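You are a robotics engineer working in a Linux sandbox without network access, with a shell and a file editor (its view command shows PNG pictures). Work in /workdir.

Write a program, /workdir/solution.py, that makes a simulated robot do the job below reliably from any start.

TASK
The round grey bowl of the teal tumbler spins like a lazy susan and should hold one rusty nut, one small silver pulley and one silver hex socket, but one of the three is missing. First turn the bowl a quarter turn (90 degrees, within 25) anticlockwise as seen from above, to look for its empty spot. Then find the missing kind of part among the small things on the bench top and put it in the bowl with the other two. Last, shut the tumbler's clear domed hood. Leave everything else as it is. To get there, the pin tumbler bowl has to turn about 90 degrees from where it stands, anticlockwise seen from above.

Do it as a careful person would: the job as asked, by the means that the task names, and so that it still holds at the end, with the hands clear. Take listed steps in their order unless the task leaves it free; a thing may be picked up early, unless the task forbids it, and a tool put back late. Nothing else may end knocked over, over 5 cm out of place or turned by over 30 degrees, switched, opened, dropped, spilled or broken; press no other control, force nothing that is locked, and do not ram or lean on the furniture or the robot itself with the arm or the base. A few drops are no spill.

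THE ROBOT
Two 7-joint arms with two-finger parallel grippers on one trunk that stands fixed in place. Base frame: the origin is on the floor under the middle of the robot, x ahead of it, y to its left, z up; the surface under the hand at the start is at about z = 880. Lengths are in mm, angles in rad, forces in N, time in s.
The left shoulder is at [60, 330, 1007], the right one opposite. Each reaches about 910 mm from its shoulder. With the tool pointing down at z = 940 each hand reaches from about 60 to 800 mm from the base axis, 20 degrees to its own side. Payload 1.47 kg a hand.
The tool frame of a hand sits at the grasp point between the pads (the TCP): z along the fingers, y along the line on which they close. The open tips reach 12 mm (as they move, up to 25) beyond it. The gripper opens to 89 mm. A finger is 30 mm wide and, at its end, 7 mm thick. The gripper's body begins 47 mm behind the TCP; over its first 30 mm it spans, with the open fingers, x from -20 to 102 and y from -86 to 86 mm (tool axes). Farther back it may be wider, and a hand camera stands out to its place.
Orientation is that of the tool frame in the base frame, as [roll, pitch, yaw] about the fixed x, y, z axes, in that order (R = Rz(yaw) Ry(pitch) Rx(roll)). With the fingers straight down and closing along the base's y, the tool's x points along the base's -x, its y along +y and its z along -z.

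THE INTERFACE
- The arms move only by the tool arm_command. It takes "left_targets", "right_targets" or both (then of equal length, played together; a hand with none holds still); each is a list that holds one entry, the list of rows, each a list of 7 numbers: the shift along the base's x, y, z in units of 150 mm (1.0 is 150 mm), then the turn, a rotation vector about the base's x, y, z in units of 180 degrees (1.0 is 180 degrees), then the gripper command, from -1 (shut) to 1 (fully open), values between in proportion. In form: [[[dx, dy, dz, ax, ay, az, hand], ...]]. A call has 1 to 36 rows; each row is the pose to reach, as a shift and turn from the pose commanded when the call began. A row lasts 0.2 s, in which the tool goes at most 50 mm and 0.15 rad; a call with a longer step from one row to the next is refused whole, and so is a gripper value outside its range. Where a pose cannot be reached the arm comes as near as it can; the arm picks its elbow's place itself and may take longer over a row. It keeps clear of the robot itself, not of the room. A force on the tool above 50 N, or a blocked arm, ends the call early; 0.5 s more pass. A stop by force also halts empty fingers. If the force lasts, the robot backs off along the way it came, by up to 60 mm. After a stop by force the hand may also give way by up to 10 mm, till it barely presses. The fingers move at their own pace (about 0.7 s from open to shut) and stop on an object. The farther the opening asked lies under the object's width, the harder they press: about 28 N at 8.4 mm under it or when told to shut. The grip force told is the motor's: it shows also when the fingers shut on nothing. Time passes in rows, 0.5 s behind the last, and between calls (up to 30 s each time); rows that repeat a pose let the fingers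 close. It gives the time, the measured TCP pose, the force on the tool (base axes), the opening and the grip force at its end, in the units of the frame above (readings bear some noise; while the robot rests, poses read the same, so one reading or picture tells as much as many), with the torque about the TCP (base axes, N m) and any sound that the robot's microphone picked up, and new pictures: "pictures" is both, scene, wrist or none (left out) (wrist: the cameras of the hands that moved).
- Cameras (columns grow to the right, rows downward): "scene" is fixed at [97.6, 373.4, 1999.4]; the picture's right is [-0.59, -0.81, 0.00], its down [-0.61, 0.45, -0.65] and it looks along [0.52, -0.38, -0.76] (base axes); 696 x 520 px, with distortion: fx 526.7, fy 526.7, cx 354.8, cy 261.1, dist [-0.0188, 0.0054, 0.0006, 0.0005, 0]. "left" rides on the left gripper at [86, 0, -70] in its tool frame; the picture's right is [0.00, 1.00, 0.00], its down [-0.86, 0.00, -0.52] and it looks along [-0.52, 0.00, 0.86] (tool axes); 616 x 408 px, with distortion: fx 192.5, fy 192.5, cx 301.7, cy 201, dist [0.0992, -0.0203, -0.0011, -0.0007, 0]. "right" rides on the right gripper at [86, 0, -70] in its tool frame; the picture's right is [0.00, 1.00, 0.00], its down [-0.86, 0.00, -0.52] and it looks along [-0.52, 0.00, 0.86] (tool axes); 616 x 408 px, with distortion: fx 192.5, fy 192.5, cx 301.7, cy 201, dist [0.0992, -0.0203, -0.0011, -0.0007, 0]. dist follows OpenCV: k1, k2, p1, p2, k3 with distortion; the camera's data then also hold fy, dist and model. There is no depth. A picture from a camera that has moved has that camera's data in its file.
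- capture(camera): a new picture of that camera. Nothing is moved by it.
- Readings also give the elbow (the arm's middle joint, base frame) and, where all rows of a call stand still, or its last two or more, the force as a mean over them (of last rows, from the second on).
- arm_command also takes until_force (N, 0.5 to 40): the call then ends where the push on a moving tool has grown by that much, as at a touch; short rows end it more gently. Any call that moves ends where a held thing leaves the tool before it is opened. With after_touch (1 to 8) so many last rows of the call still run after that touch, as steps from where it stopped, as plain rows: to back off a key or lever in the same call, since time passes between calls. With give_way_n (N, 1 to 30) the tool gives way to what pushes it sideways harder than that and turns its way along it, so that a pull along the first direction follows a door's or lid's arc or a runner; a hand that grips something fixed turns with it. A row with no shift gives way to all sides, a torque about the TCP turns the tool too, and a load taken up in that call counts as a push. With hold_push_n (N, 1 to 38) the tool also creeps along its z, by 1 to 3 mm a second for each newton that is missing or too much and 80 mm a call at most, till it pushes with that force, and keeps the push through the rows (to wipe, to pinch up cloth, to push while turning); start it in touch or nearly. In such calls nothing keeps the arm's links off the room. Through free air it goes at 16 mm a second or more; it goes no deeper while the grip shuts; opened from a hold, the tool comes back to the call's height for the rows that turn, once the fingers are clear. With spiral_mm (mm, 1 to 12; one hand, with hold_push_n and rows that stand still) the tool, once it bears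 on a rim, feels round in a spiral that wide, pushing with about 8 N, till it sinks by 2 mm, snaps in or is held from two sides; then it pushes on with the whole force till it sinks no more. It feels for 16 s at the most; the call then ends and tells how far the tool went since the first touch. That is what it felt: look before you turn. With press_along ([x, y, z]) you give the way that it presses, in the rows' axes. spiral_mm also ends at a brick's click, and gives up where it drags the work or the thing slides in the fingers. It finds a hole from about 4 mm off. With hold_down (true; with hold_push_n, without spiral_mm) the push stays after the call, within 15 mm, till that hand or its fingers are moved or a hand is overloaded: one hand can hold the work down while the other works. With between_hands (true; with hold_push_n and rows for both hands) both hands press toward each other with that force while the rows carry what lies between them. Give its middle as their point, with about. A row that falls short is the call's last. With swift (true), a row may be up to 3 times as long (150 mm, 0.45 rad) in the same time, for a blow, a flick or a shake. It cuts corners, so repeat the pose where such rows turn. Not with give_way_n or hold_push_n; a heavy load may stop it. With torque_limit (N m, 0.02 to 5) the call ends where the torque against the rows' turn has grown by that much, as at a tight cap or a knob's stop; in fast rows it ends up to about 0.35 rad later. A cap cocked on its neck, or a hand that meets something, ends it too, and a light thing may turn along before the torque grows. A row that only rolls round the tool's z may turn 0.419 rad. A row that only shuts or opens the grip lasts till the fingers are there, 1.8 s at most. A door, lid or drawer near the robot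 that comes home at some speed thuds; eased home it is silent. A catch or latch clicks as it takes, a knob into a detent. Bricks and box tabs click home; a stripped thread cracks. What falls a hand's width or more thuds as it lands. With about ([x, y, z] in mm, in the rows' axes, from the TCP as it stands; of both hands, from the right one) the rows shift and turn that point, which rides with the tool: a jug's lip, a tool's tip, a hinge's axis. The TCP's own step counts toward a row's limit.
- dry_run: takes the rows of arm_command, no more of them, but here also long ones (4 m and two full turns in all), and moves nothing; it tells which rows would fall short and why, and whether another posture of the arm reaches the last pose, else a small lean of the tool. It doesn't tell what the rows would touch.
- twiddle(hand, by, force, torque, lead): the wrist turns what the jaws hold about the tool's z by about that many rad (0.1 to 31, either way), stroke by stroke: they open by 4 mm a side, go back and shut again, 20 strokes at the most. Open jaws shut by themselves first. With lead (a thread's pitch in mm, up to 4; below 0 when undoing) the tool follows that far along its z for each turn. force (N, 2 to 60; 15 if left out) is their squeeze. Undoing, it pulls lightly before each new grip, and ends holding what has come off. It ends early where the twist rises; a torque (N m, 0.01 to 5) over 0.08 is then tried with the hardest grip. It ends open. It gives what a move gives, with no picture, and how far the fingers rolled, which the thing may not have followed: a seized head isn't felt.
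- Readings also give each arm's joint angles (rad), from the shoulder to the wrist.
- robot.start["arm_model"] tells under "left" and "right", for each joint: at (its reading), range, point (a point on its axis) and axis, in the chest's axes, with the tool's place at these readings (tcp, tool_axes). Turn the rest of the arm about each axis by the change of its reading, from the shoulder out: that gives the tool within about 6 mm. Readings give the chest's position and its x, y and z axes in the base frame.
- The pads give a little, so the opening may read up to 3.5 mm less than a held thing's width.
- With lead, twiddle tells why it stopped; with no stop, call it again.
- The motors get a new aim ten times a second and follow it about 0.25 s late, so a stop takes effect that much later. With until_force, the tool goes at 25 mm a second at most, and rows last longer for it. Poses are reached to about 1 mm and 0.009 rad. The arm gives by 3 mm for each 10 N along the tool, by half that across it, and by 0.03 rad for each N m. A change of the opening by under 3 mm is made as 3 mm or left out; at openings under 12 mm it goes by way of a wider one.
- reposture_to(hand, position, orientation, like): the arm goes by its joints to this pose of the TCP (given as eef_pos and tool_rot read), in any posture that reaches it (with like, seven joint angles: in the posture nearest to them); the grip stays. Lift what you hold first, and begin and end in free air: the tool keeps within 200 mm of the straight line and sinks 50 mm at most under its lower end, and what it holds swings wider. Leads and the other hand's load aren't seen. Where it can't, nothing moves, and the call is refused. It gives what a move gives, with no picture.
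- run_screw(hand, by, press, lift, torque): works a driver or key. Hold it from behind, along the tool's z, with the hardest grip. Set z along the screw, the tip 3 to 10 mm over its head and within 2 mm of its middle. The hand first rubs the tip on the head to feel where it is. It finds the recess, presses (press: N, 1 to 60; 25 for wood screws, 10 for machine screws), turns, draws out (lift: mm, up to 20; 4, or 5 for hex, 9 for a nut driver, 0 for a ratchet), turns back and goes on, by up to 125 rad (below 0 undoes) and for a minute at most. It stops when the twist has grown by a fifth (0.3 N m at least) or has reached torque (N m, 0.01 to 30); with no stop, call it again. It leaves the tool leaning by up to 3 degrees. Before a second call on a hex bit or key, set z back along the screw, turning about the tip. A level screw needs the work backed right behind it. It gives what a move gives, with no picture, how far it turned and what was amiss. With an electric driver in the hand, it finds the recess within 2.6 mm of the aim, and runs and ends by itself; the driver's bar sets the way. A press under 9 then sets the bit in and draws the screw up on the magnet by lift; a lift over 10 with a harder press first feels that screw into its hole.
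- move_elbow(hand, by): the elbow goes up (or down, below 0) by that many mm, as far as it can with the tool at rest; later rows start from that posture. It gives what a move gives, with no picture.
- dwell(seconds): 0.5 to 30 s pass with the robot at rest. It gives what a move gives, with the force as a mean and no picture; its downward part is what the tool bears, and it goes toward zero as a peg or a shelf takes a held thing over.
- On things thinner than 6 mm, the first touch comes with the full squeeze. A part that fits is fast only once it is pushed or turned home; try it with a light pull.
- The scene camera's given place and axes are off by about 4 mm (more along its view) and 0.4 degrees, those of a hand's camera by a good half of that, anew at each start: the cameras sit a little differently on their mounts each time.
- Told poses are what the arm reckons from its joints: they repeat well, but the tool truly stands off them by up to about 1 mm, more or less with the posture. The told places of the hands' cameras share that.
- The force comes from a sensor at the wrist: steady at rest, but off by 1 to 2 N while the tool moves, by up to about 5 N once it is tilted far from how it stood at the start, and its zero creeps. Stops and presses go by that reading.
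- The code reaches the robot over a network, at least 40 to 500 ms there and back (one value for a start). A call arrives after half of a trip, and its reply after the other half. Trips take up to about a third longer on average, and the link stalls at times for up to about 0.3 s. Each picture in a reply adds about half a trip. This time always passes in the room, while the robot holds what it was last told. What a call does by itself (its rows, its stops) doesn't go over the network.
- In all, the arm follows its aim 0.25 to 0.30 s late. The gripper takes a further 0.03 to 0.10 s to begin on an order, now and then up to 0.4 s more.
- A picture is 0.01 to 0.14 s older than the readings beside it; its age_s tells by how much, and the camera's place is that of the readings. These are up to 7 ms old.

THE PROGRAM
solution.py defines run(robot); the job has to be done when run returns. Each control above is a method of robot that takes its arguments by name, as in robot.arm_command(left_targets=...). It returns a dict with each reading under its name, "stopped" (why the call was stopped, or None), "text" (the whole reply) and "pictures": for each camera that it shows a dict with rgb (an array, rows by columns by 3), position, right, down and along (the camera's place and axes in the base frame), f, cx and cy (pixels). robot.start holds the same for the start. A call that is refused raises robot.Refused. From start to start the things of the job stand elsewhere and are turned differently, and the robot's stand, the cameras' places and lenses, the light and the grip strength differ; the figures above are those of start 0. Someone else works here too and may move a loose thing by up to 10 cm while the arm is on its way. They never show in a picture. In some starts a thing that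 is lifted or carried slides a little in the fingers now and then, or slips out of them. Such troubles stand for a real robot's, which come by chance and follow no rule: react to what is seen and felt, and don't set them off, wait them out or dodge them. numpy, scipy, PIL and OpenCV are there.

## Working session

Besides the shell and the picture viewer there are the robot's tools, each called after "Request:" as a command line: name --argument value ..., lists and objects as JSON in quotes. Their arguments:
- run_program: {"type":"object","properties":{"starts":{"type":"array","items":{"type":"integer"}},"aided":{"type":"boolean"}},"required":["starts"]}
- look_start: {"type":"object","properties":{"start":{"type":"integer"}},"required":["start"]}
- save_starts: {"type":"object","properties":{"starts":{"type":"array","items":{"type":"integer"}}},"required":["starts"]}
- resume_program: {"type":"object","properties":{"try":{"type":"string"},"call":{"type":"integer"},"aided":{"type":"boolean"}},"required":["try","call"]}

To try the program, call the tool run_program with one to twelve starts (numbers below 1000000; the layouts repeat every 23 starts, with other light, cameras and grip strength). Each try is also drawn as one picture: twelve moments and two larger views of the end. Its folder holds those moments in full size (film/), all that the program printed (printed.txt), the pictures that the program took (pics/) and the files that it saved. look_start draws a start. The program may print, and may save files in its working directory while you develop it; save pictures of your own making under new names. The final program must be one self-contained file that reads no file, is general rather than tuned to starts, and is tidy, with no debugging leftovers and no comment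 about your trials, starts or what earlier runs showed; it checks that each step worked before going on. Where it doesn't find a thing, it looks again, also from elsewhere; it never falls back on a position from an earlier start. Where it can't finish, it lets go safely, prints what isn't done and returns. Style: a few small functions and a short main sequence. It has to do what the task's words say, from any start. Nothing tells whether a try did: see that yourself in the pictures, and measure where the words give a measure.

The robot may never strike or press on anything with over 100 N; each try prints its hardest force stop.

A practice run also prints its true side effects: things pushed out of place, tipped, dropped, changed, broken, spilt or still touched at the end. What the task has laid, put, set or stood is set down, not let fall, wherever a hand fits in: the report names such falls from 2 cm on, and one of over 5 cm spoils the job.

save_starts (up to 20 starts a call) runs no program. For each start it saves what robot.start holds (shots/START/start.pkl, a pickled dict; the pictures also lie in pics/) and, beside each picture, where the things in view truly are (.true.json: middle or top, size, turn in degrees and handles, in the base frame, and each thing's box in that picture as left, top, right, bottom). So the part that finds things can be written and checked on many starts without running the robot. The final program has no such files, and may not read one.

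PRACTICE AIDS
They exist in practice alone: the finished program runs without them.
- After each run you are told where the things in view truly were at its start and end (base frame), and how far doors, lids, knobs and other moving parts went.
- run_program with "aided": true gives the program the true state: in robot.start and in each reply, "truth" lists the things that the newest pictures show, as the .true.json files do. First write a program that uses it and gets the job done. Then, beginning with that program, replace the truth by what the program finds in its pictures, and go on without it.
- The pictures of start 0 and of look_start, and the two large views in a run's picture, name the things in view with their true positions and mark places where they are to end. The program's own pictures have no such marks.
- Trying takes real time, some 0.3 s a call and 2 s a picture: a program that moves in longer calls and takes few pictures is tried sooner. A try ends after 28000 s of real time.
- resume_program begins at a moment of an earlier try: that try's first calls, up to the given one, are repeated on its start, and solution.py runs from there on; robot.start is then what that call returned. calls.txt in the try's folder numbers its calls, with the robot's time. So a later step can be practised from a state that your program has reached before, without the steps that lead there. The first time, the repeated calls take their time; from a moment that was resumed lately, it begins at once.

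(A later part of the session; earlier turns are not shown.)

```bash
    """Points of the tumbler in each of the frames, which are rows of x, y and yaw."""
    return points @ turn("z", frames[:, 2:]).as_matrix().transpose(0, 2, 1) + frames[:, None] * [1, 1, 0]


def spot_tumbler(view):
    """The tumbler's rough frame, from the outline of its teal body; None if it is not in view."""
    red, green, blue = np.moveaxis(view.rgb, -1, 0)
    teal = (np.minimum(green, blue) > 1.4 * red + 10) & (blue < 1.3 * green)
    back = lattice([103, 0, RIM + 20], [0, 100, 30], [1, 2, 3])
    body = np.vstack([back, lattice([-97, 0, BASE[1, 2]], [0, 90, 0], [1, 7, 1])])
    around = np.vstack([back * [1, 1.2, 1], lattice([-120, 0, BENCH], [0, 95, 0], [1, 4, 1]),
                        lattice([-90, 0, BENCH], [0, 150, 0], [1, 2, 1])])
    frames = lattice(LOOKOUT * [1, 1, 0] + [370, 0, 0], [350, 500, 30], [89, 126, 5])
    inside, outside = (np.nan_to_num(view.at(teal, placed(points, frames))).mean(axis=1) for points in (body, around))
    best = np.argmax(inside - outside)
    return Frame(*frames[best]) if inside[best] - outside[best] > 0.7 else None


def fit_tumbler(views, rough):
    """The frame near a rough one in which the edges of the bowl and the body fit the views best."""
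    around = turn("z", np.arange(0, 360, 7.5)[:, None])
    edges = [around.apply([RIM_RADIUS, 0, RIM]), around.apply([FLOOR_RADIUS, 0, FLOOR])]
    edges += [np.linspace((104, y, BENCH + 130), (104, y, BENCH + 215), 12) for y in (-109, 109)]
    edges += [np.linspace((-95, y, BENCH + 88), (-50, y, BENCH + 88), 12) for y in (-105, 105)]

    def score(frames):
        return sum(view.contrast(placed(edge, frames)) * len(edge) for view in views for edge in edges)

    rounds = [([24, 24, 12], [25, 25, 13]), (2, 9), (0.5, 7)]
    return Frame(*climb(score, np.array([*rough.origin[:2], rough.yaw]), rounds))


def bowl_turn(first, bowl):
    """How far the bowl has turned anticlockwise, from the places of its two parts."""
    places = [[complex(*each.tumbler.local(each.parts[kind].foot)[:2]) * each.parts[kind].score
               for kind in contents(first)] for each in (first, bowl)]
    return np.degrees(np.angle(np.vdot(*places)))


def contents(bowl):
    """The two kinds that show most clearly in the bowl."""
    return sorted(bowl.parts, key=lambda kind: bowl.parts[kind].score)[1:]


def has_gained(before, bowl):
    """Whether the bowl's floor shows a patch of a part's size that it did not show before."""
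    floor = level_grid([0, 0, FLOOR + 10], 62, 2)
    inside = np.hypot(floor[..., 0], floor[..., 1]) < 62
    old = before.view.at(before.view.log, before.tumbler.at(floor[inside]))

    def change(frames):
        step = np.nan_to_num(bowl.view.at(bowl.view.log, placed(floor[inside], frames)) - old)
        return np.linalg.norm(step - np.median(step, axis=1, keepdims=True), axis=-1)

    start = np.array([*bowl.tumbler.origin[:2], bowl.tumbler.yaw])
    aligned = climb(lambda frames: -change(frames).mean(axis=1), start, [([2, 2, 9], 7), ([0.5, 0.5, 1.5], 5)])
    patches = np.zeros(inside.shape)
    patches[inside] = change(aligned[None])[0]
    dbg("gain", 100 * ndimage.uniform_filter(patches, 11).max())
    return ndimage.uniform_filter(patches, 11).max() > 0.27


def handle_edges(view, tumbler, angles, shift):
    """How clearly all four sides of the hood's handle show at each of the angles; NaN out of view."""
    section = lattice(HANDLE + [0, shift, 0], [10.5, 0, 2.5], [2, 1, 2])
    corners = tumbler.at(HINGE + section @ turn("y", angles[:, None]).as_matrix().transpose(0, 2, 1))
    rows, each = view.pixels(corners)[..., 1], np.arange(len(angles))
    top, bottom = corners[each, rows.argmin(axis=1)], corners[each, rows.argmax(axis=1)]
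    half = tumbler.axes[:, 1] * HANDLE_WIDTH / 2
    outline = [top - half, top + half, bottom + half, bottom - half]
    sides = [view.contrast(np.linspace(outline[i - 1], outline[i], 10, axis=1)[:, 1:-1]) for i in range(4)]
    return np.where(np.min(sides, axis=0) > 0, np.prod(sides, axis=0) ** 0.25, np.nan)


def hood_angle(views, tumbler):
    """The hood's angle, from where its black handle stands on its arc; None if that is not seen."""
    angles = np.arange(-1, HOOD_OPEN + 1.1, 0.5)
    scores = [[handle_edges(view, tumbler, angles, shift) for view in views] for shift in np.linspace(-4.5, 4.5, 7)]
    score = np.ma.masked_invalid(scores).mean(axis=1).filled(0).max(axis=0)
    dbg("hood", angles[np.argmax(score)], score.max(), score[abs(angles - angles[np.argmax(score)]) > 8].max())
    return np.clip(angles[np.argmax(score)], 0, HOOD_OPEN) if score.max() > 5.3 else None


# ---------------------------------------------------------------- seeing the small parts

def bench_tone(views, tumbler):
    patch = tumbler.at(lattice([-200, 0, BENCH], [80, 200, 0], [20, 40, 1]))
    return np.nanmedian([view.at(view.tone, patch) for view in views], axis=(0, 1))


def oddness(tone):
    """From 0 for the colours of the bench, lit or shaded, to 1 for any other; tone is told from the bench's."""
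    redder, yellower, brighter = np.moveaxis(tone, -1, 0)
    shade = np.maximum(-brighter, 0)
    off = [abs(redder - 0.06 * shade - 0.01) / (0.12 + 0.06 * shade), shade - yellower / 0.15, (shade - 0.4) / 0.8]
    return np.nan_to_num(np.clip((np.max(off, axis=0) - 0.4) / 0.6, 0, 1), nan=1)


def finish(tone, kind):
    """Where the colour suits the kind: rusty, or else neither rusty nor blue."""
    redder, yellower, _ = np.moveaxis(tone, -1, 0)
    rust = (redder > 0.18) & (redder < 0.8) & (yellower > 0.03)
    return rust if kind.rusty else ~rust & ((redder > -0.35) | (yellower > -0.3))


def offsets(cell):
    """The cells of a kernel as complex numbers, in mm from its middle."""
    return level_grid([0, 0, 0], 28, cell) @ [1, 1j, 0]


def within(distance, limit):
    return np.clip(0.5 + (limit - distance) / 2, 0, 1)


def match(field, kernel):
    """The field's weighted mean under the kernel, everywhere; complex values count as directions."""
    parts = (np.real, np.imag) if np.iscomplexobj(kernel) else (np.real,)
    return sum(cv2.filter2D(np.float32(part(field)), -1, part(kernel) / abs(kernel).sum()) for part in parts)


def slopes(view, points):
    """Which way the picture brightens on a grid of points, and how its edges lie there (as doubled angles)."""
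    image = view.at(view.log, points)
    slope = np.nan_to_num(np.gradient(image, axis=0) + 1j * np.gradient(image, axis=1))
    grey, power, faint = slope.mean(axis=-1), (abs(slope) ** 2).mean(axis=-1), 0.035
    return grey / np.hypot(abs(grey), faint), (slope ** 2).mean(axis=-1) / (power + faint ** 2)


def standing(view, wood, kind, feet):
    """How much each point of a 1 mm grid looks like the foot of an upright part: a ring round a dark bore."""
    tops, z = feet + kind.height * UP, offsets(1)
    (rising, edges), outward = slopes(view, tops), np.exp(1j * np.angle(z))
    bore = match(rising, within(abs(abs(z) - kind.bore), 1.3) * outward)
    rim = match(edges, within(abs(abs(z) - kind.radius + 1), 1.3) * outward ** 2)
    colour = match(finish(view.at(view.tone, tops) - wood, kind), within(abs(z), kind.radius - 2))
    return np.prod(np.clip([bore, 0.1 + 1.3 * rim, 1.5 * colour], 0, 1), axis=0)


def lying(view, wood, kind, feet, headings):
    """The same for a part on its side, for each heading: a patch that is not wood, streaked lengthways."""
    tops, scores = feet + 1.6 * kind.radius * UP, []
    edges, tone = slopes(view, tops)[1], view.at(view.tone, tops) - wood
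    odd, suits = oddness(tone), finish(tone, kind)
    for axis in np.exp(1j * np.radians(headings)):
        z = offsets(1) / axis
        along, across = abs(z.real) - kind.height / 2, abs(z.imag) - kind.radius
        top = within(along, -2) * within(across, -0.45 * kind.radius)
        around = (1 - within(along, 4) * within(across, 3)) * within(abs(z), 27)
        streaks = match(edges, -within(along, -5) * within(across, -3) * axis ** 2)
        patch = match(odd, top) - match(odd, around)
        scores.append(np.sqrt(np.prod(np.clip([streaks, patch, 2 * match(suits, top) - 0.5], 0, 1), axis=0)))
    return scores


def agreed(scores):
    """The mean of the three best views, since others may be blocked."""
    return np.sort(scores, axis=0)[-3:].mean(axis=0)


def locate(views, wood, kind, middle, reach, headings=()):
    """The likeliest place of such a part within reach of middle: upright, or lying along one of the headings."""
    feet = level_grid(middle, reach + 28, 1)
    score = agreed([[standing(view, wood, kind, feet), *lying(view, wood, kind, feet, headings)] for view in views])
    score *= np.linalg.norm(feet - middle, axis=-1) <= reach
    pose, i, j = np.unravel_index(np.argmax(score), score.shape)
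    return Part(kind, feet[i, j], [None, *headings][pose], score.max())


def likeliest_part(views, room, kind):
    """Among the small things that rise from the open bench, the one most like the kind; None if there are none."""
    z, level = abs(offsets(room.CELL)), room.grid + 0.75 * kind.height * UP
    odd = [oddness(view.at(view.tone, level) - room.wood) for view in views]
    score = agreed([match(each, within(z, 8)) - match(each, within(abs(z - 24), 3)) for each in odd])
    score *= room.is_open(room.grid, kind)
    peaks = (score == ndimage.maximum_filter(score, 15)) & (score > 0.2)
    spots = room.grid[peaks][np.argsort(-score[peaks])][:10]
    parts = [locate(views, room.wood, kind, spot, 16, range(0, 180, 10)) for spot in spots]
    parts = [part for part in parts if room.is_open(part.foot[None], kind)[0]]
    dbg("parts", *[f"{p.score:.2f} {room.tumbler.local(p.foot)[:2].round()} {p.lying}" for p in sorted(parts, key=lambda p: -p.score)[:3]])
    return max(parts, key=lambda part: part.score, default=None)
E
cat > src/c_plan.py <<'E'


# ---------------------------------------------------------------- room for the hand

def box_distance(points, box):
    outside = np.maximum(box[0] - points, points - box[1])
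    return np.linalg.norm(np.maximum(outside, 0), axis=-1) + np.minimum(outside.max(axis=-1), 0)


def tumbler_distance(points):
    """How far points in the tumbler's frame are from it, with its hood open."""
    x, y, z = np.moveaxis(points, -1, 0)
    wall = np.interp(z, [FLOOR, RIM], [FLOOR_RADIUS, RIM_RADIUS - 3]) + 1.5
    bowl = np.hypot(np.hypot(x, y) - wall, np.maximum(z - RIM, 0)) - 2
    x, y, z = np.moveaxis((points - HINGE) @ turn("y", HOOD_OPEN).as_matrix(), -1, 0)
    shell = np.hypot(np.minimum(x + 102, 0), y) - 108
    hood = np.linalg.norm([shell, np.maximum(abs(z + 66) - 66, 0), np.maximum(x, 0)], axis=0) - 2
    return np.min([bowl, hood] + [box_distance(points, box) for box in (BASE, BACK, DIAL)], axis=0)


def bare_wood(view, wood):
    """The pixels that show the bench top: plain wood, and shaded wood that joins it."""
    redder, yellower, brighter = np.moveaxis(view.tone - wood, -1, 0)
    shade = np.maximum(-brighter, 0)
    plain = (abs(redder) < 0.05) & (abs(yellower - 0.03) < 0.08) & (shade < 0.3)
    shaded = (abs(redder - 0.02 - 0.06 * shade) < 0.07 + 0.06 * shade) & (yellower > 0.1 * shade - 0.08) & (shade < 1.2)
    shaded = ndimage.binary_opening(shaded & ~view.hidden, np.ones((3, 3)))
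    return ndimage.binary_propagation(ndimage.binary_opening(plain & shaded, np.ones((7, 7))), mask=shaded)


class Room:
    """A map of the bench. Wherever its bare top cannot be seen something stands, and what is wide is also tall."""

    X, Y, CELL = (-420, 260), (-760, 900), 2
    LOW, TALL, HANDLES = BENCH + 30, BENCH + 300, BENCH + 210

    def __init__(self, tumbler, views):
        x, y = np.meshgrid(np.arange(*self.X, self.CELL), np.arange(*self.Y, self.CELL), indexing="ij")
        plan = np.dstack([x, y, np.full(x.shape, BENCH)])
        self.tumbler, self.grid, self.wood = tumbler, tumbler.at(plan), bench_tone(views, tumbler)
        bare = [bare_wood(view, self.wood) for view in views]
        seen = [sum(view.at(mask, self.grid + height * UP) > 0.5 for view, mask in zip(views, bare)) >= 2
                for height in (0, 25)]
        self.edge = x[np.argmax(seen[0].sum(axis=1) > 100), 0]
        taken = ~(seen[0] & seen[1]) & (x > self.edge + 30) & (box_distance(plan, BASE) > 18)
        self.taken = ndimage.binary_opening(taken, np.ones((3, 3)))
        self.tall = self.taken & (self.away_from(self.away_from(~self.taken) > 30) < 45)
        self.to_tall, self.to_any = self.away_from(self.tall), self.away_from(self.taken)

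    def away_from(self, cells):
        return (ndimage.distance_transform_edt(~cells) - ndimage.distance_transform_edt(cells)) * self.CELL

    def read(self, field, local):
        cells = (local[..., :2] - [self.X[0], self.Y[0]]) / self.CELL
        return ndimage.map_coordinates(field, np.moveaxis(cells, -1, 0), order=1, mode="nearest")

    def is_open(self, feet, kind):
        """Whether such a part could rest there, on the bench and outside the machines."""
        local = self.tumbler.local(feet)
        free = np.minimum(self.read(self.to_tall, local) + 3, box_distance(local, BASE))
        return (free > 0.7 * kind.radius) & (box_distance(local, DIAL) > 0) & (local[..., 0] > self.edge)

    def forget(self, part):
        """Take a part off the map, so that the hand may come close to it."""
        others = self.taken & (np.linalg.norm(self.grid - part.foot, axis=-1) > part.kind.height * 0.75)
        self.to_any = self.away_from(others)

    def open_spot(self):
        """A place near the tumbler with free bench all round it."""
        local = self.tumbler.local(self.grid)
        free = np.min([self.to_any, box_distance(local, BASE), local[..., 0] - self.edge], axis=0)
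        return self.grid.reshape(-1, 3)[np.argmax(free - 0.15 * abs(local[..., 1]))]

    def distance(self, points):
        """How far points are from anything. High up, handles may stand out from the machines' fronts."""
        local = self.tumbler.local(points)
        z = local[..., 2]
        tall, handles, low = (self.read(self.to_tall, local), self.read(self.to_tall, local + [35, 0, 0]),
                              self.read(self.to_any, local))
        tall = np.minimum(tall, np.maximum(handles, self.HANDLES - z))
        over = [np.where(z > top, np.hypot(np.maximum(away, 0), z - top), away)
                for away, top in ((tall, self.TALL), (low, self.LOW))]
        return np.min([tumbler_distance(local), *over], axis=0)


def hand_balls(opening):
    """The fingers, the gripper and its camera as balls (x, y, z, radius) in the tool's frame."""
    pad, knuckle = opening / 2, 46.5 + 0.4 * opening
    rods = [((-11, pad + 4, 21), (-11, pad + 8, -16), 4), ((11, pad + 4, 21), (11, pad + 8, -16), 4),
            ((0, pad + 7, -22), (0, knuckle, -46), 7.5),
            ((-8, 38, -59), (-21, 31, -145), 12), ((14, 38, -59), (21, 31, -145), 12),
            ((-45, 10, -92), (-45, 10, -110), 14), ((89, 0, -79), (88, 0, -80), 21),
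            ((0, 40, -160), (0, 52, -160), 10), ((0, 0, -180), (0, 0, -250), 40)]
    balls = [(x, side * y, z, radius) for start, end, radius in rods for side in (1, -1)
             for x, y, z in np.linspace(start, end, 2 + int(np.linalg.norm(np.subtract(start, end)) / radius))]
    return np.unique(balls, axis=0)


def clearance(hand, room, pos, rot, opening):
    """The room's least distance from the hand and wrist, for rows of poses; far below 0 out of reach."""
    balls, axes = hand_balls(opening), rot.as_matrix().reshape(-1, 3, 3)
    centres = pos[:, None] + balls[:, :3] @ axes.transpose(0, 2, 1)
    along = axes[:, :, 2]
    flange = pos - 247 * along
    across = unit(np.cross(hand.shoulder - flange, along))
    wrist = flange + 76 * np.cross(along, across)
    housing = np.stack([wrist - 50 * across, wrist, wrist + 50 * across], axis=1)
    free = np.minimum((room.distance(centres) - balls[:, 3]).min(axis=1), room.distance(housing).min(axis=1) - 45)
    return np.where(np.linalg.norm(wrist - hand.shoulder, axis=1) < 635, free, -1000)


def route(hand, room, start, goal, rot):
    """Poses from start to goal that bend away from whatever is near."""
    path = [start]
    while np.linalg.norm(goal - path[-1]) > 20:
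        ahead = unit(goal - path[-1])
        ways = unit(lattice(ahead, 1.01, 5))
        ways = ways[ways @ ahead > 0.35]
        free = clearance(hand, room, path[-1] + 12 * ways, rot, hand.opening)
        path.append(path[-1] + 12 * ways[np.argmax(np.minimum(free, 30) + 5 * ways @ ahead)])
    return [(pos, rot) for pos in path[::2] + [goal]]


def span(part, heading):
    """The part's width between jaws of that heading."""
    if part.lying is None:
        return np.full(heading.shape, 2 * part.kind.radius)
    skew = np.radians(heading - part.lying)
    return 2 * part.kind.radius * abs(np.cos(skew)) + part.kind.height * abs(np.sin(skew))


def grip_point(part, foot, heading, tilt):
    """Where the TCP is while the pads hold the part, when that rests on foot."""
    under_tips = part.kind.height / 4 if part.lying is None else 3
    height = under_tips + 10 * np.cos(np.radians(tilt)) + 15 * np.sin(np.radians(tilt))
    return foot + np.multiply.outer(height, UP) - tool_axes(heading, tilt).apply([0, 0, 15])


def plan_grasp(hand, room, part, foot, tilts, rise, held_width=None):
    """The hand's pose and opening round the part on foot that leave most room, there and rise higher up."""
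    heading, tilt = np.array(list(product(range(-90, 91, 2), tilts)), float).T
    pos, rot = grip_point(part, foot, heading, tilt), tool_axes(heading, tilt)
    width = span(part, heading) if held_width is None else np.full(len(pos), held_width)
    plans = []
    for opening in np.arange(6, 31, 6) + width.min():
        free = np.min([clearance(hand, room, pos + up * UP, rot, opening) for up in (0, rise / 2, rise)], axis=0)
        margin = np.minimum(free, (opening - width) / 2 + 1)
        merit = (np.minimum(margin, 11) + 0.05 * np.minimum(free, 40) + 4 * (tilt <= UPRIGHT) * (margin > 5)
                 - 0.2 * width - 0.005 * abs(heading + 20) - 0.01 * tilt)
        i = np.argmax(merit)
        plans.append((merit[i], Grasp(pos[i], heading[i], tilt[i], opening, margin[i])))
    grasp = max(plans, key=lambda plan: plan[0])[1]
    dbg("plan", np.round(room.tumbler.local(grasp.pos)), grasp[1:])
    if grasp.margin < -4:
        raise Failure(f"there is no room for the hand round the {part.kind.name}")
    return grasp


def empty_spot(bowl, kinds):
    """The place on the near half of the bowl's floor that is farthest from its wall and from those parts."""
    middle = bowl.tumbler.at([0, 0, FLOOR])
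    spots = bowl.tumbler.at(lattice([-18, 0, FLOOR], [6, 24, 0], [5, 17, 1]))
    room = [np.linalg.norm(spots - bowl.parts[kind].foot, axis=1) - kind.radius for kind in kinds]
    room.append(FLOOR_RADIUS - 10 - np.linalg.norm(spots - middle, axis=1))
    return spots[np.argmax(np.min(room, axis=0))]
E
cat > src/d_steps.py <<'E'


# ---------------------------------------------------------------- turning the bowl

def get_ready(robot, hand):
    """Move the idle hand out of the way, and turn the working one's camera to the far side."""
    idle = Hand(robot, "right")
    idle.move((idle.pos + [-100, -250, 60], idle.rot))
    hand.move((hand.pos, turn("z", 90) * hand.rot), (hand.pos, tool_axes(0, 0)))


def find_tumbler(hand):
    """Look round for the tumbler, and calibrate the camera over the bench in front of it."""
    for heading, tilt in ((0, 55), (-35, 55), (35, 55), (0, 70)):
        rough = spot_tumbler(hand.look_from((LOOKOUT, tool_axes(heading, tilt))))
        if rough:
            views = [hand.look_from(rough.pose(place)) for place in (BOWL_VIEWS[0], HOME)]
            hand.camera_shift = camera_error(views)
            dbg("rough", rough.origin, rough.yaw, "shift", hand.camera_shift)
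            return rough
    raise Failure("the tumbler is nowhere to be seen")


def look_in_bowl(hand, tumbler):
    """Measure the tumbler's frame anew, and the likeliest place in its bowl for each kind of part."""
    hand.opening = OPEN
    TAG[0] = "bowl"
    views = [hand.look_from(tumbler.pose(place)) for place in BOWL_VIEWS]
    hand.move(tumbler.pose(HOME))
    tumbler = fit_tumbler(views, tumbler)
    wood, floor = bench_tone(views, tumbler), tumbler.at([0, 0, FLOOR])
    parts = {kind: locate(views, wood, kind, floor, 55) for kind in KINDS}
    dbg("bowl", tumbler.origin[:2], float(tumbler.yaw), *[f"{p.score:.2f} {tumbler.local(p.foot)[:2].round()}" for p in parts.values()])
    return Bowl(tumbler, parts, views[-1])


def read_bowl(hand, tumbler):
    """Look in the bowl till two of its parts show clearly."""
    for _ in range(3):
        bowl = look_in_bowl(hand, tumbler)
        if all(bowl.parts[kind].score > 0.3 for kind in contents(bowl)):
            return bowl
        tumbler = bowl.tumbler
    raise Failure("the two parts in the bowl cannot be made out")


def rim_pose(tumbler, angle, back=0):
    """Jaws astride the bowl's leaning wall at that angle, or drawn back from there."""
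    spin = turn("z", angle)
    rot = turn("z", tumbler.yaw) * spin * turn("y", 10) * tool_axes(90, 0)
    return tumbler.at(spin.apply([RIM_RADIUS - 2, 0, RIM - 4])) + rot.apply([0, 0, -back]), rot


def stroke_rim(hand, tumbler, by):
    """Pinch the near side of the rim and carry it round the bowl's axis."""
    angles, home = 172 + np.linspace(-by / 2, by / 2, 16), tumbler.pose(HOME)[0]
    above = rim_pose(tumbler, angles[0], back=70)
    hand.opening = 30
    hand.move((home, above[1]), above)
    if hand.move(rim_pose(tumbler, angles[0]), step=5, until_force=5) and hand.grip(0) > 1:
        dbg("rim", hand.read("grip_width"), hand.read("wrist_force"))
        hand.move(*[rim_pose(tumbler, angle) for angle in angles[1:]], until_force=20)
        dbg("rim end", hand.read("grip_width"), hand.read("wrist_force"))
    hand.grip(30)
    hand.move(hand.backed(70), (home, hand.rot))


def turn_bowl(hand, tumbler):
    """Turn the bowl till its parts stand a quarter turn on from where they were."""
    first = bowl = read_bowl(hand, tumbler)
    for _ in range(6):
        left = 90 - bowl_turn(first, bowl)
        dbg("left", left)
        if abs(left) < 8:
            return bowl
        stroke_rim(hand, bowl.tumbler, left / np.ceil(abs(left) / 50))
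        bowl = read_bowl(hand, bowl.tumbler)
    raise Failure("the bowl does not follow the hand")


# ---------------------------------------------------------------- adding the missing part

def search_bench(hand, tumbler, kind):
    """Map the bench and find such a part on it, first round the tumbler and then farther off."""
    hand.opening, views = 0, []
    for places, least in ((NEAR_VIEWS, 0.55), (FAR_VIEWS, 0.4)):
        hand.unwind(tumbler.pose(PERCH))
        TAG[0] = "survey"
        views += [hand.look_from(pose) for pose in map(tumbler.pose, places) if hand.reaches(pose)]
        hand.move(tumbler.pose(BOWL_VIEWS[0]))
        room = Room(tumbler, views)
        part = likeliest_part(views, room, kind)
        TAG[0] = "other"
        if part and part.score > least:
            room.forget(part)
            return room, part
    raise Failure(f"no {kind.name} is to be seen on the bench")


def go_home(hand, room):
    start = hand.raised(max(BENCH + 80 - hand.pos[2], 0))[0]
    hand.move(*route(hand, room, start, room.tumbler.pose(HOME)[0], hand.rot))


def come_from_home(hand, room, grasp, rise):
    rot = tool_axes(grasp.heading, grasp.tilt)
    hand.move(*route(hand, room, grasp.pos + rise * UP, room.tumbler.pose(HOME)[0], rot)[::-1])


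def pick(hand, room, part, grasp):
    hand.opening = grasp.opening
    come_from_home(hand, room, grasp, 50)
    if not hand.move((grasp.pos, hand.rot), step=5, until_force=5):
        raise Failure(f"the hand met something on its way to the {part.kind.name}")
    hand.grip(0)
    dbg("width", hand.read("grip_width"), hand.read("wrist_force"))
    if not hand.holds():
        raise Failure(f"the fingers missed the {part.kind.name}")
    hand.move(hand.raised(50), step=10)


def lower(hand, place):
    """Sink towards the place till what is held touches down, let go of it and rise again."""
    top = hand.pos, hand.rot
    try:
        hand.move((place.pos + 15 * UP, hand.rot), step=5, until_force=4)
        if hand.pos[2] > place.pos[2] + 25:
            raise Failure("something is in the way of the part")
        hand.move((place.pos - 15 * UP, hand.rot), step=2, until_force=3)
        dbg("touched down at", hand.pos - place.pos, hand.read("wrist_force"), hand.read("grip_width"))
        hand.grip(min(place.opening, hand.read("grip_width") + 14))
    finally:
        hand.move(top, step=10)


def put_on_bench(hand, room, part, tilt):
    place = plan_grasp(hand, room, part, room.open_spot(), [tilt], 50, hand.read("grip_width"))
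    above = place.pos + 50 * UP
    hand.move(*route(hand, room, hand.pos, above, hand.rot), (above, tool_axes(place.heading, tilt)))
    lower(hand, place)


def put_in_bowl(hand, room, part, spot):
    rise = RIM - FLOOR + 25
    place = plan_grasp(hand, room, part, spot, [UPRIGHT], rise, hand.read("grip_width"))
    go_home(hand, room)
    come_from_home(hand, room, place, rise)
    lower(hand, place)


def bring(hand, room, part, spot):
    """Take the part to that spot in the bowl, or out onto the open bench if only a leaning hand can get at it."""
    grasp = plan_grasp(hand, room, part, part.foot, range(UPRIGHT, 61, 5), 50)
    try:
        pick(hand, room, part, grasp)
        if grasp.tilt <= UPRIGHT:
            put_in_bowl(hand, room, part, spot)
        else:
            put_on_bench(hand, room, part, grasp.tilt)
    except Failure as trouble:
        print("Trying again:", trouble)
        if hand.holds():
            go_home(hand, room)
            put_on_bench(hand, room, part, grasp.tilt)
    go_home(hand, room)


def add_missing_part(hand, bowl):
    """Bring the kind that the bowl lacks, as often as it takes till the bowl shows it."""
    present = contents(bowl)
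    kind, = set(KINDS) - set(present)
    for _ in range(8):
        room, part = search_bench(hand, bowl.tumbler, kind)
        bring(hand, room, part, empty_spot(bowl, present))
        before, bowl = bowl, look_in_bowl(hand, bowl.tumbler)
        if has_gained(before, bowl):
            return bowl
    raise Failure(f"the {kind.name} could not be brought to the bowl")


# ---------------------------------------------------------------- shutting the hood

def look_at_hood(hand, tumbler):
    """The hood's angle, from a low view and a high one."""
    hand.opening = OPEN
    for side in (-100, 100, 0):
        TAG[0] = "hood"
        low = hand.look_from(tumbler.pose((-250, side, 220, 0, 60)))
        hand.unwind(tumbler.pose(PERCH))
        TAG[0] = "hood2"
        angle = hood_angle([low, hand.look_from(tumbler.pose(PERCH))], tumbler)
        if angle is not None:
            return angle
    raise Failure("the hood's handle cannot be made out")


def handle_pose(tumbler, angle, taken_at, back=0):
    """Jaws round the ends of the hood's handle, having turned with it since the angle taken_at."""
    rot = tool_axes(tumbler.yaw, np.interp(taken_at, [37, 73, 110], [38, 55, 95]) + taken_at - angle)
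    return tumbler.at(HINGE + turn("y", angle).apply(HANDLE - [4, 0, 1])) + rot.apply([0, 0, -8 - back]), rot


def stroke_hood(hand, tumbler, start):
    """Swing the hood by its handle for a part of its way; tell whether it was felt to come home."""
    end, home = start - start / (start // 42 + 1), False
    hand.move(handle_pose(tumbler, start, start, back=60))
    if hand.move(handle_pose(tumbler, start, start), step=5, until_force=5):
        hand.grip(HANDLE_WIDTH - 4)
    dbg("tab", hand.read("grip_width"), hand.read("wrist_force"), hand.read("joint angles"))
    if hand.holds():
        slow = min(start, 6)
        hand.move(*[handle_pose(tumbler, angle, start) for angle in np.linspace(start, max(end, slow), 16)])
        dbg("swung", hand.read("grip_width"), hand.read("wrist_force"), hand.read("joint angles"))
        if end < slow or slow == 0:
            last = [handle_pose(tumbler, angle, start) for angle in np.linspace(slow, -4, 24)]
            home = not hand.move(*last, until_force=8)
            dbg("home", home, hand.pos - handle_pose(tumbler, 0, start)[0], hand.read("wrist_force"))
    hand.grip(OPEN)
    hand.move(hand.backed(80))
    return home


def shut_hood(hand, tumbler):
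    """Bring the hood down stroke by stroke, till it is both felt and seen to be shut."""
    angle = look_at_hood(hand, tumbler)
    for _ in range(7):
        home = stroke_hood(hand, tumbler, angle)
        angle = look_at_hood(hand, tumbler)
        if home and angle < 4:
            return
    raise Failure("the hood does not shut")


# ---------------------------------------------------------------- the job

def let_go(hand):
    """Rest whatever is held on what is under it, open the fingers and draw back."""
    with suppress(Failure, hand.robot.Refused):
        if hand.holds():
            hand.move(hand.raised(BENCH - hand.pos[2]), step=5, until_force=4)
    with suppress(Failure, hand.robot.Refused):
        hand.grip(hand.read("grip_width") + 15)
        hand.move(hand.backed(60), until_force=10)


def run(robot):
    hand = Hand(robot, "left")
    to_do = ["turning the bowl", "adding the missing part", "shutting the hood"]
    try:
        get_ready(robot, hand)
        bowl = turn_bowl(hand, find_tumbler(hand))
        to_do.pop(0)
        bowl = add_missing_part(hand, bowl)
        to_do.pop(0)
        shut_hood(hand, bowl.tumbler)
    except (Failure, robot.Refused) as trouble:
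        let_go(hand)
        print(f"Not done: {', '.join(to_do)} ({trouble})")
E
rm src/b1_view.py src/b2_room.py src/b3_parts.py src/b4_hood.py src/b_truth.py
sed -i "s/^    \(.*\)except Exception: print(\"CRASH \"/    \1except Exception: print(\"CRASH \"/" src/z_log.py
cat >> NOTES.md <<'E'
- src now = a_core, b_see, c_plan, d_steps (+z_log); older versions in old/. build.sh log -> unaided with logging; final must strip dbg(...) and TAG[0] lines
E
dev/build.sh log && wc -l solution.py
```

```text
   [ 61 stopped: stopped in row 11 (left hand): the force on the tool changed [-1.1, 0.4, 0.5] ]
   [ 92 stopped: stopped in row 11 (left hand): the held thing left the tool; [-0.3, 0.3, 0.4] ]
PRINT Trying again: stopped in row 11 (left hand): the held thing left the tool; the commanded pose is now the measured one
   [ 126 stopped: stopped in row 10 (left hand): the force on the tool changed [-0.4, -0.7, 1.6] ]
009_start45 92 stopped in row 11 (left hand): the held thing left the tool; the commanded pose is now the measured one [(150.2, [441.6, -99.2, 916.7]), (152.1, [441.6, -99.1, 965.6]), (154.9, [455.0, -24.8, 1043.4])]
008_start3 51 stopped in row 6 (left hand): the held thing left the tool; the commanded pose is now the measured one [(None, None), (93.7, [395.5, -136.3, 916.9]), (95.7, [395.5, -136.9, 966.9])]
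008_start3 74 stopped in row 21 (left hand): the held thing left the tool; the commanded pose is now the measured one [(134.1, [420.9, -118.9, 909.7]), (135.9, [420.5, -118.9, 959.9]), (140.8, [415.2, 82.8, 1072.9])]
007_start3 61 stopped in row 13 (left hand): the held thing left the tool; the commanded pose is now the measured one [(97.4, [395.3, -137.1, 966.1]), (103.7, [414.5, 130.4, 1119.9]), (106.8, [498.6, 134.6, 1113.4])]
896 solution.py
```

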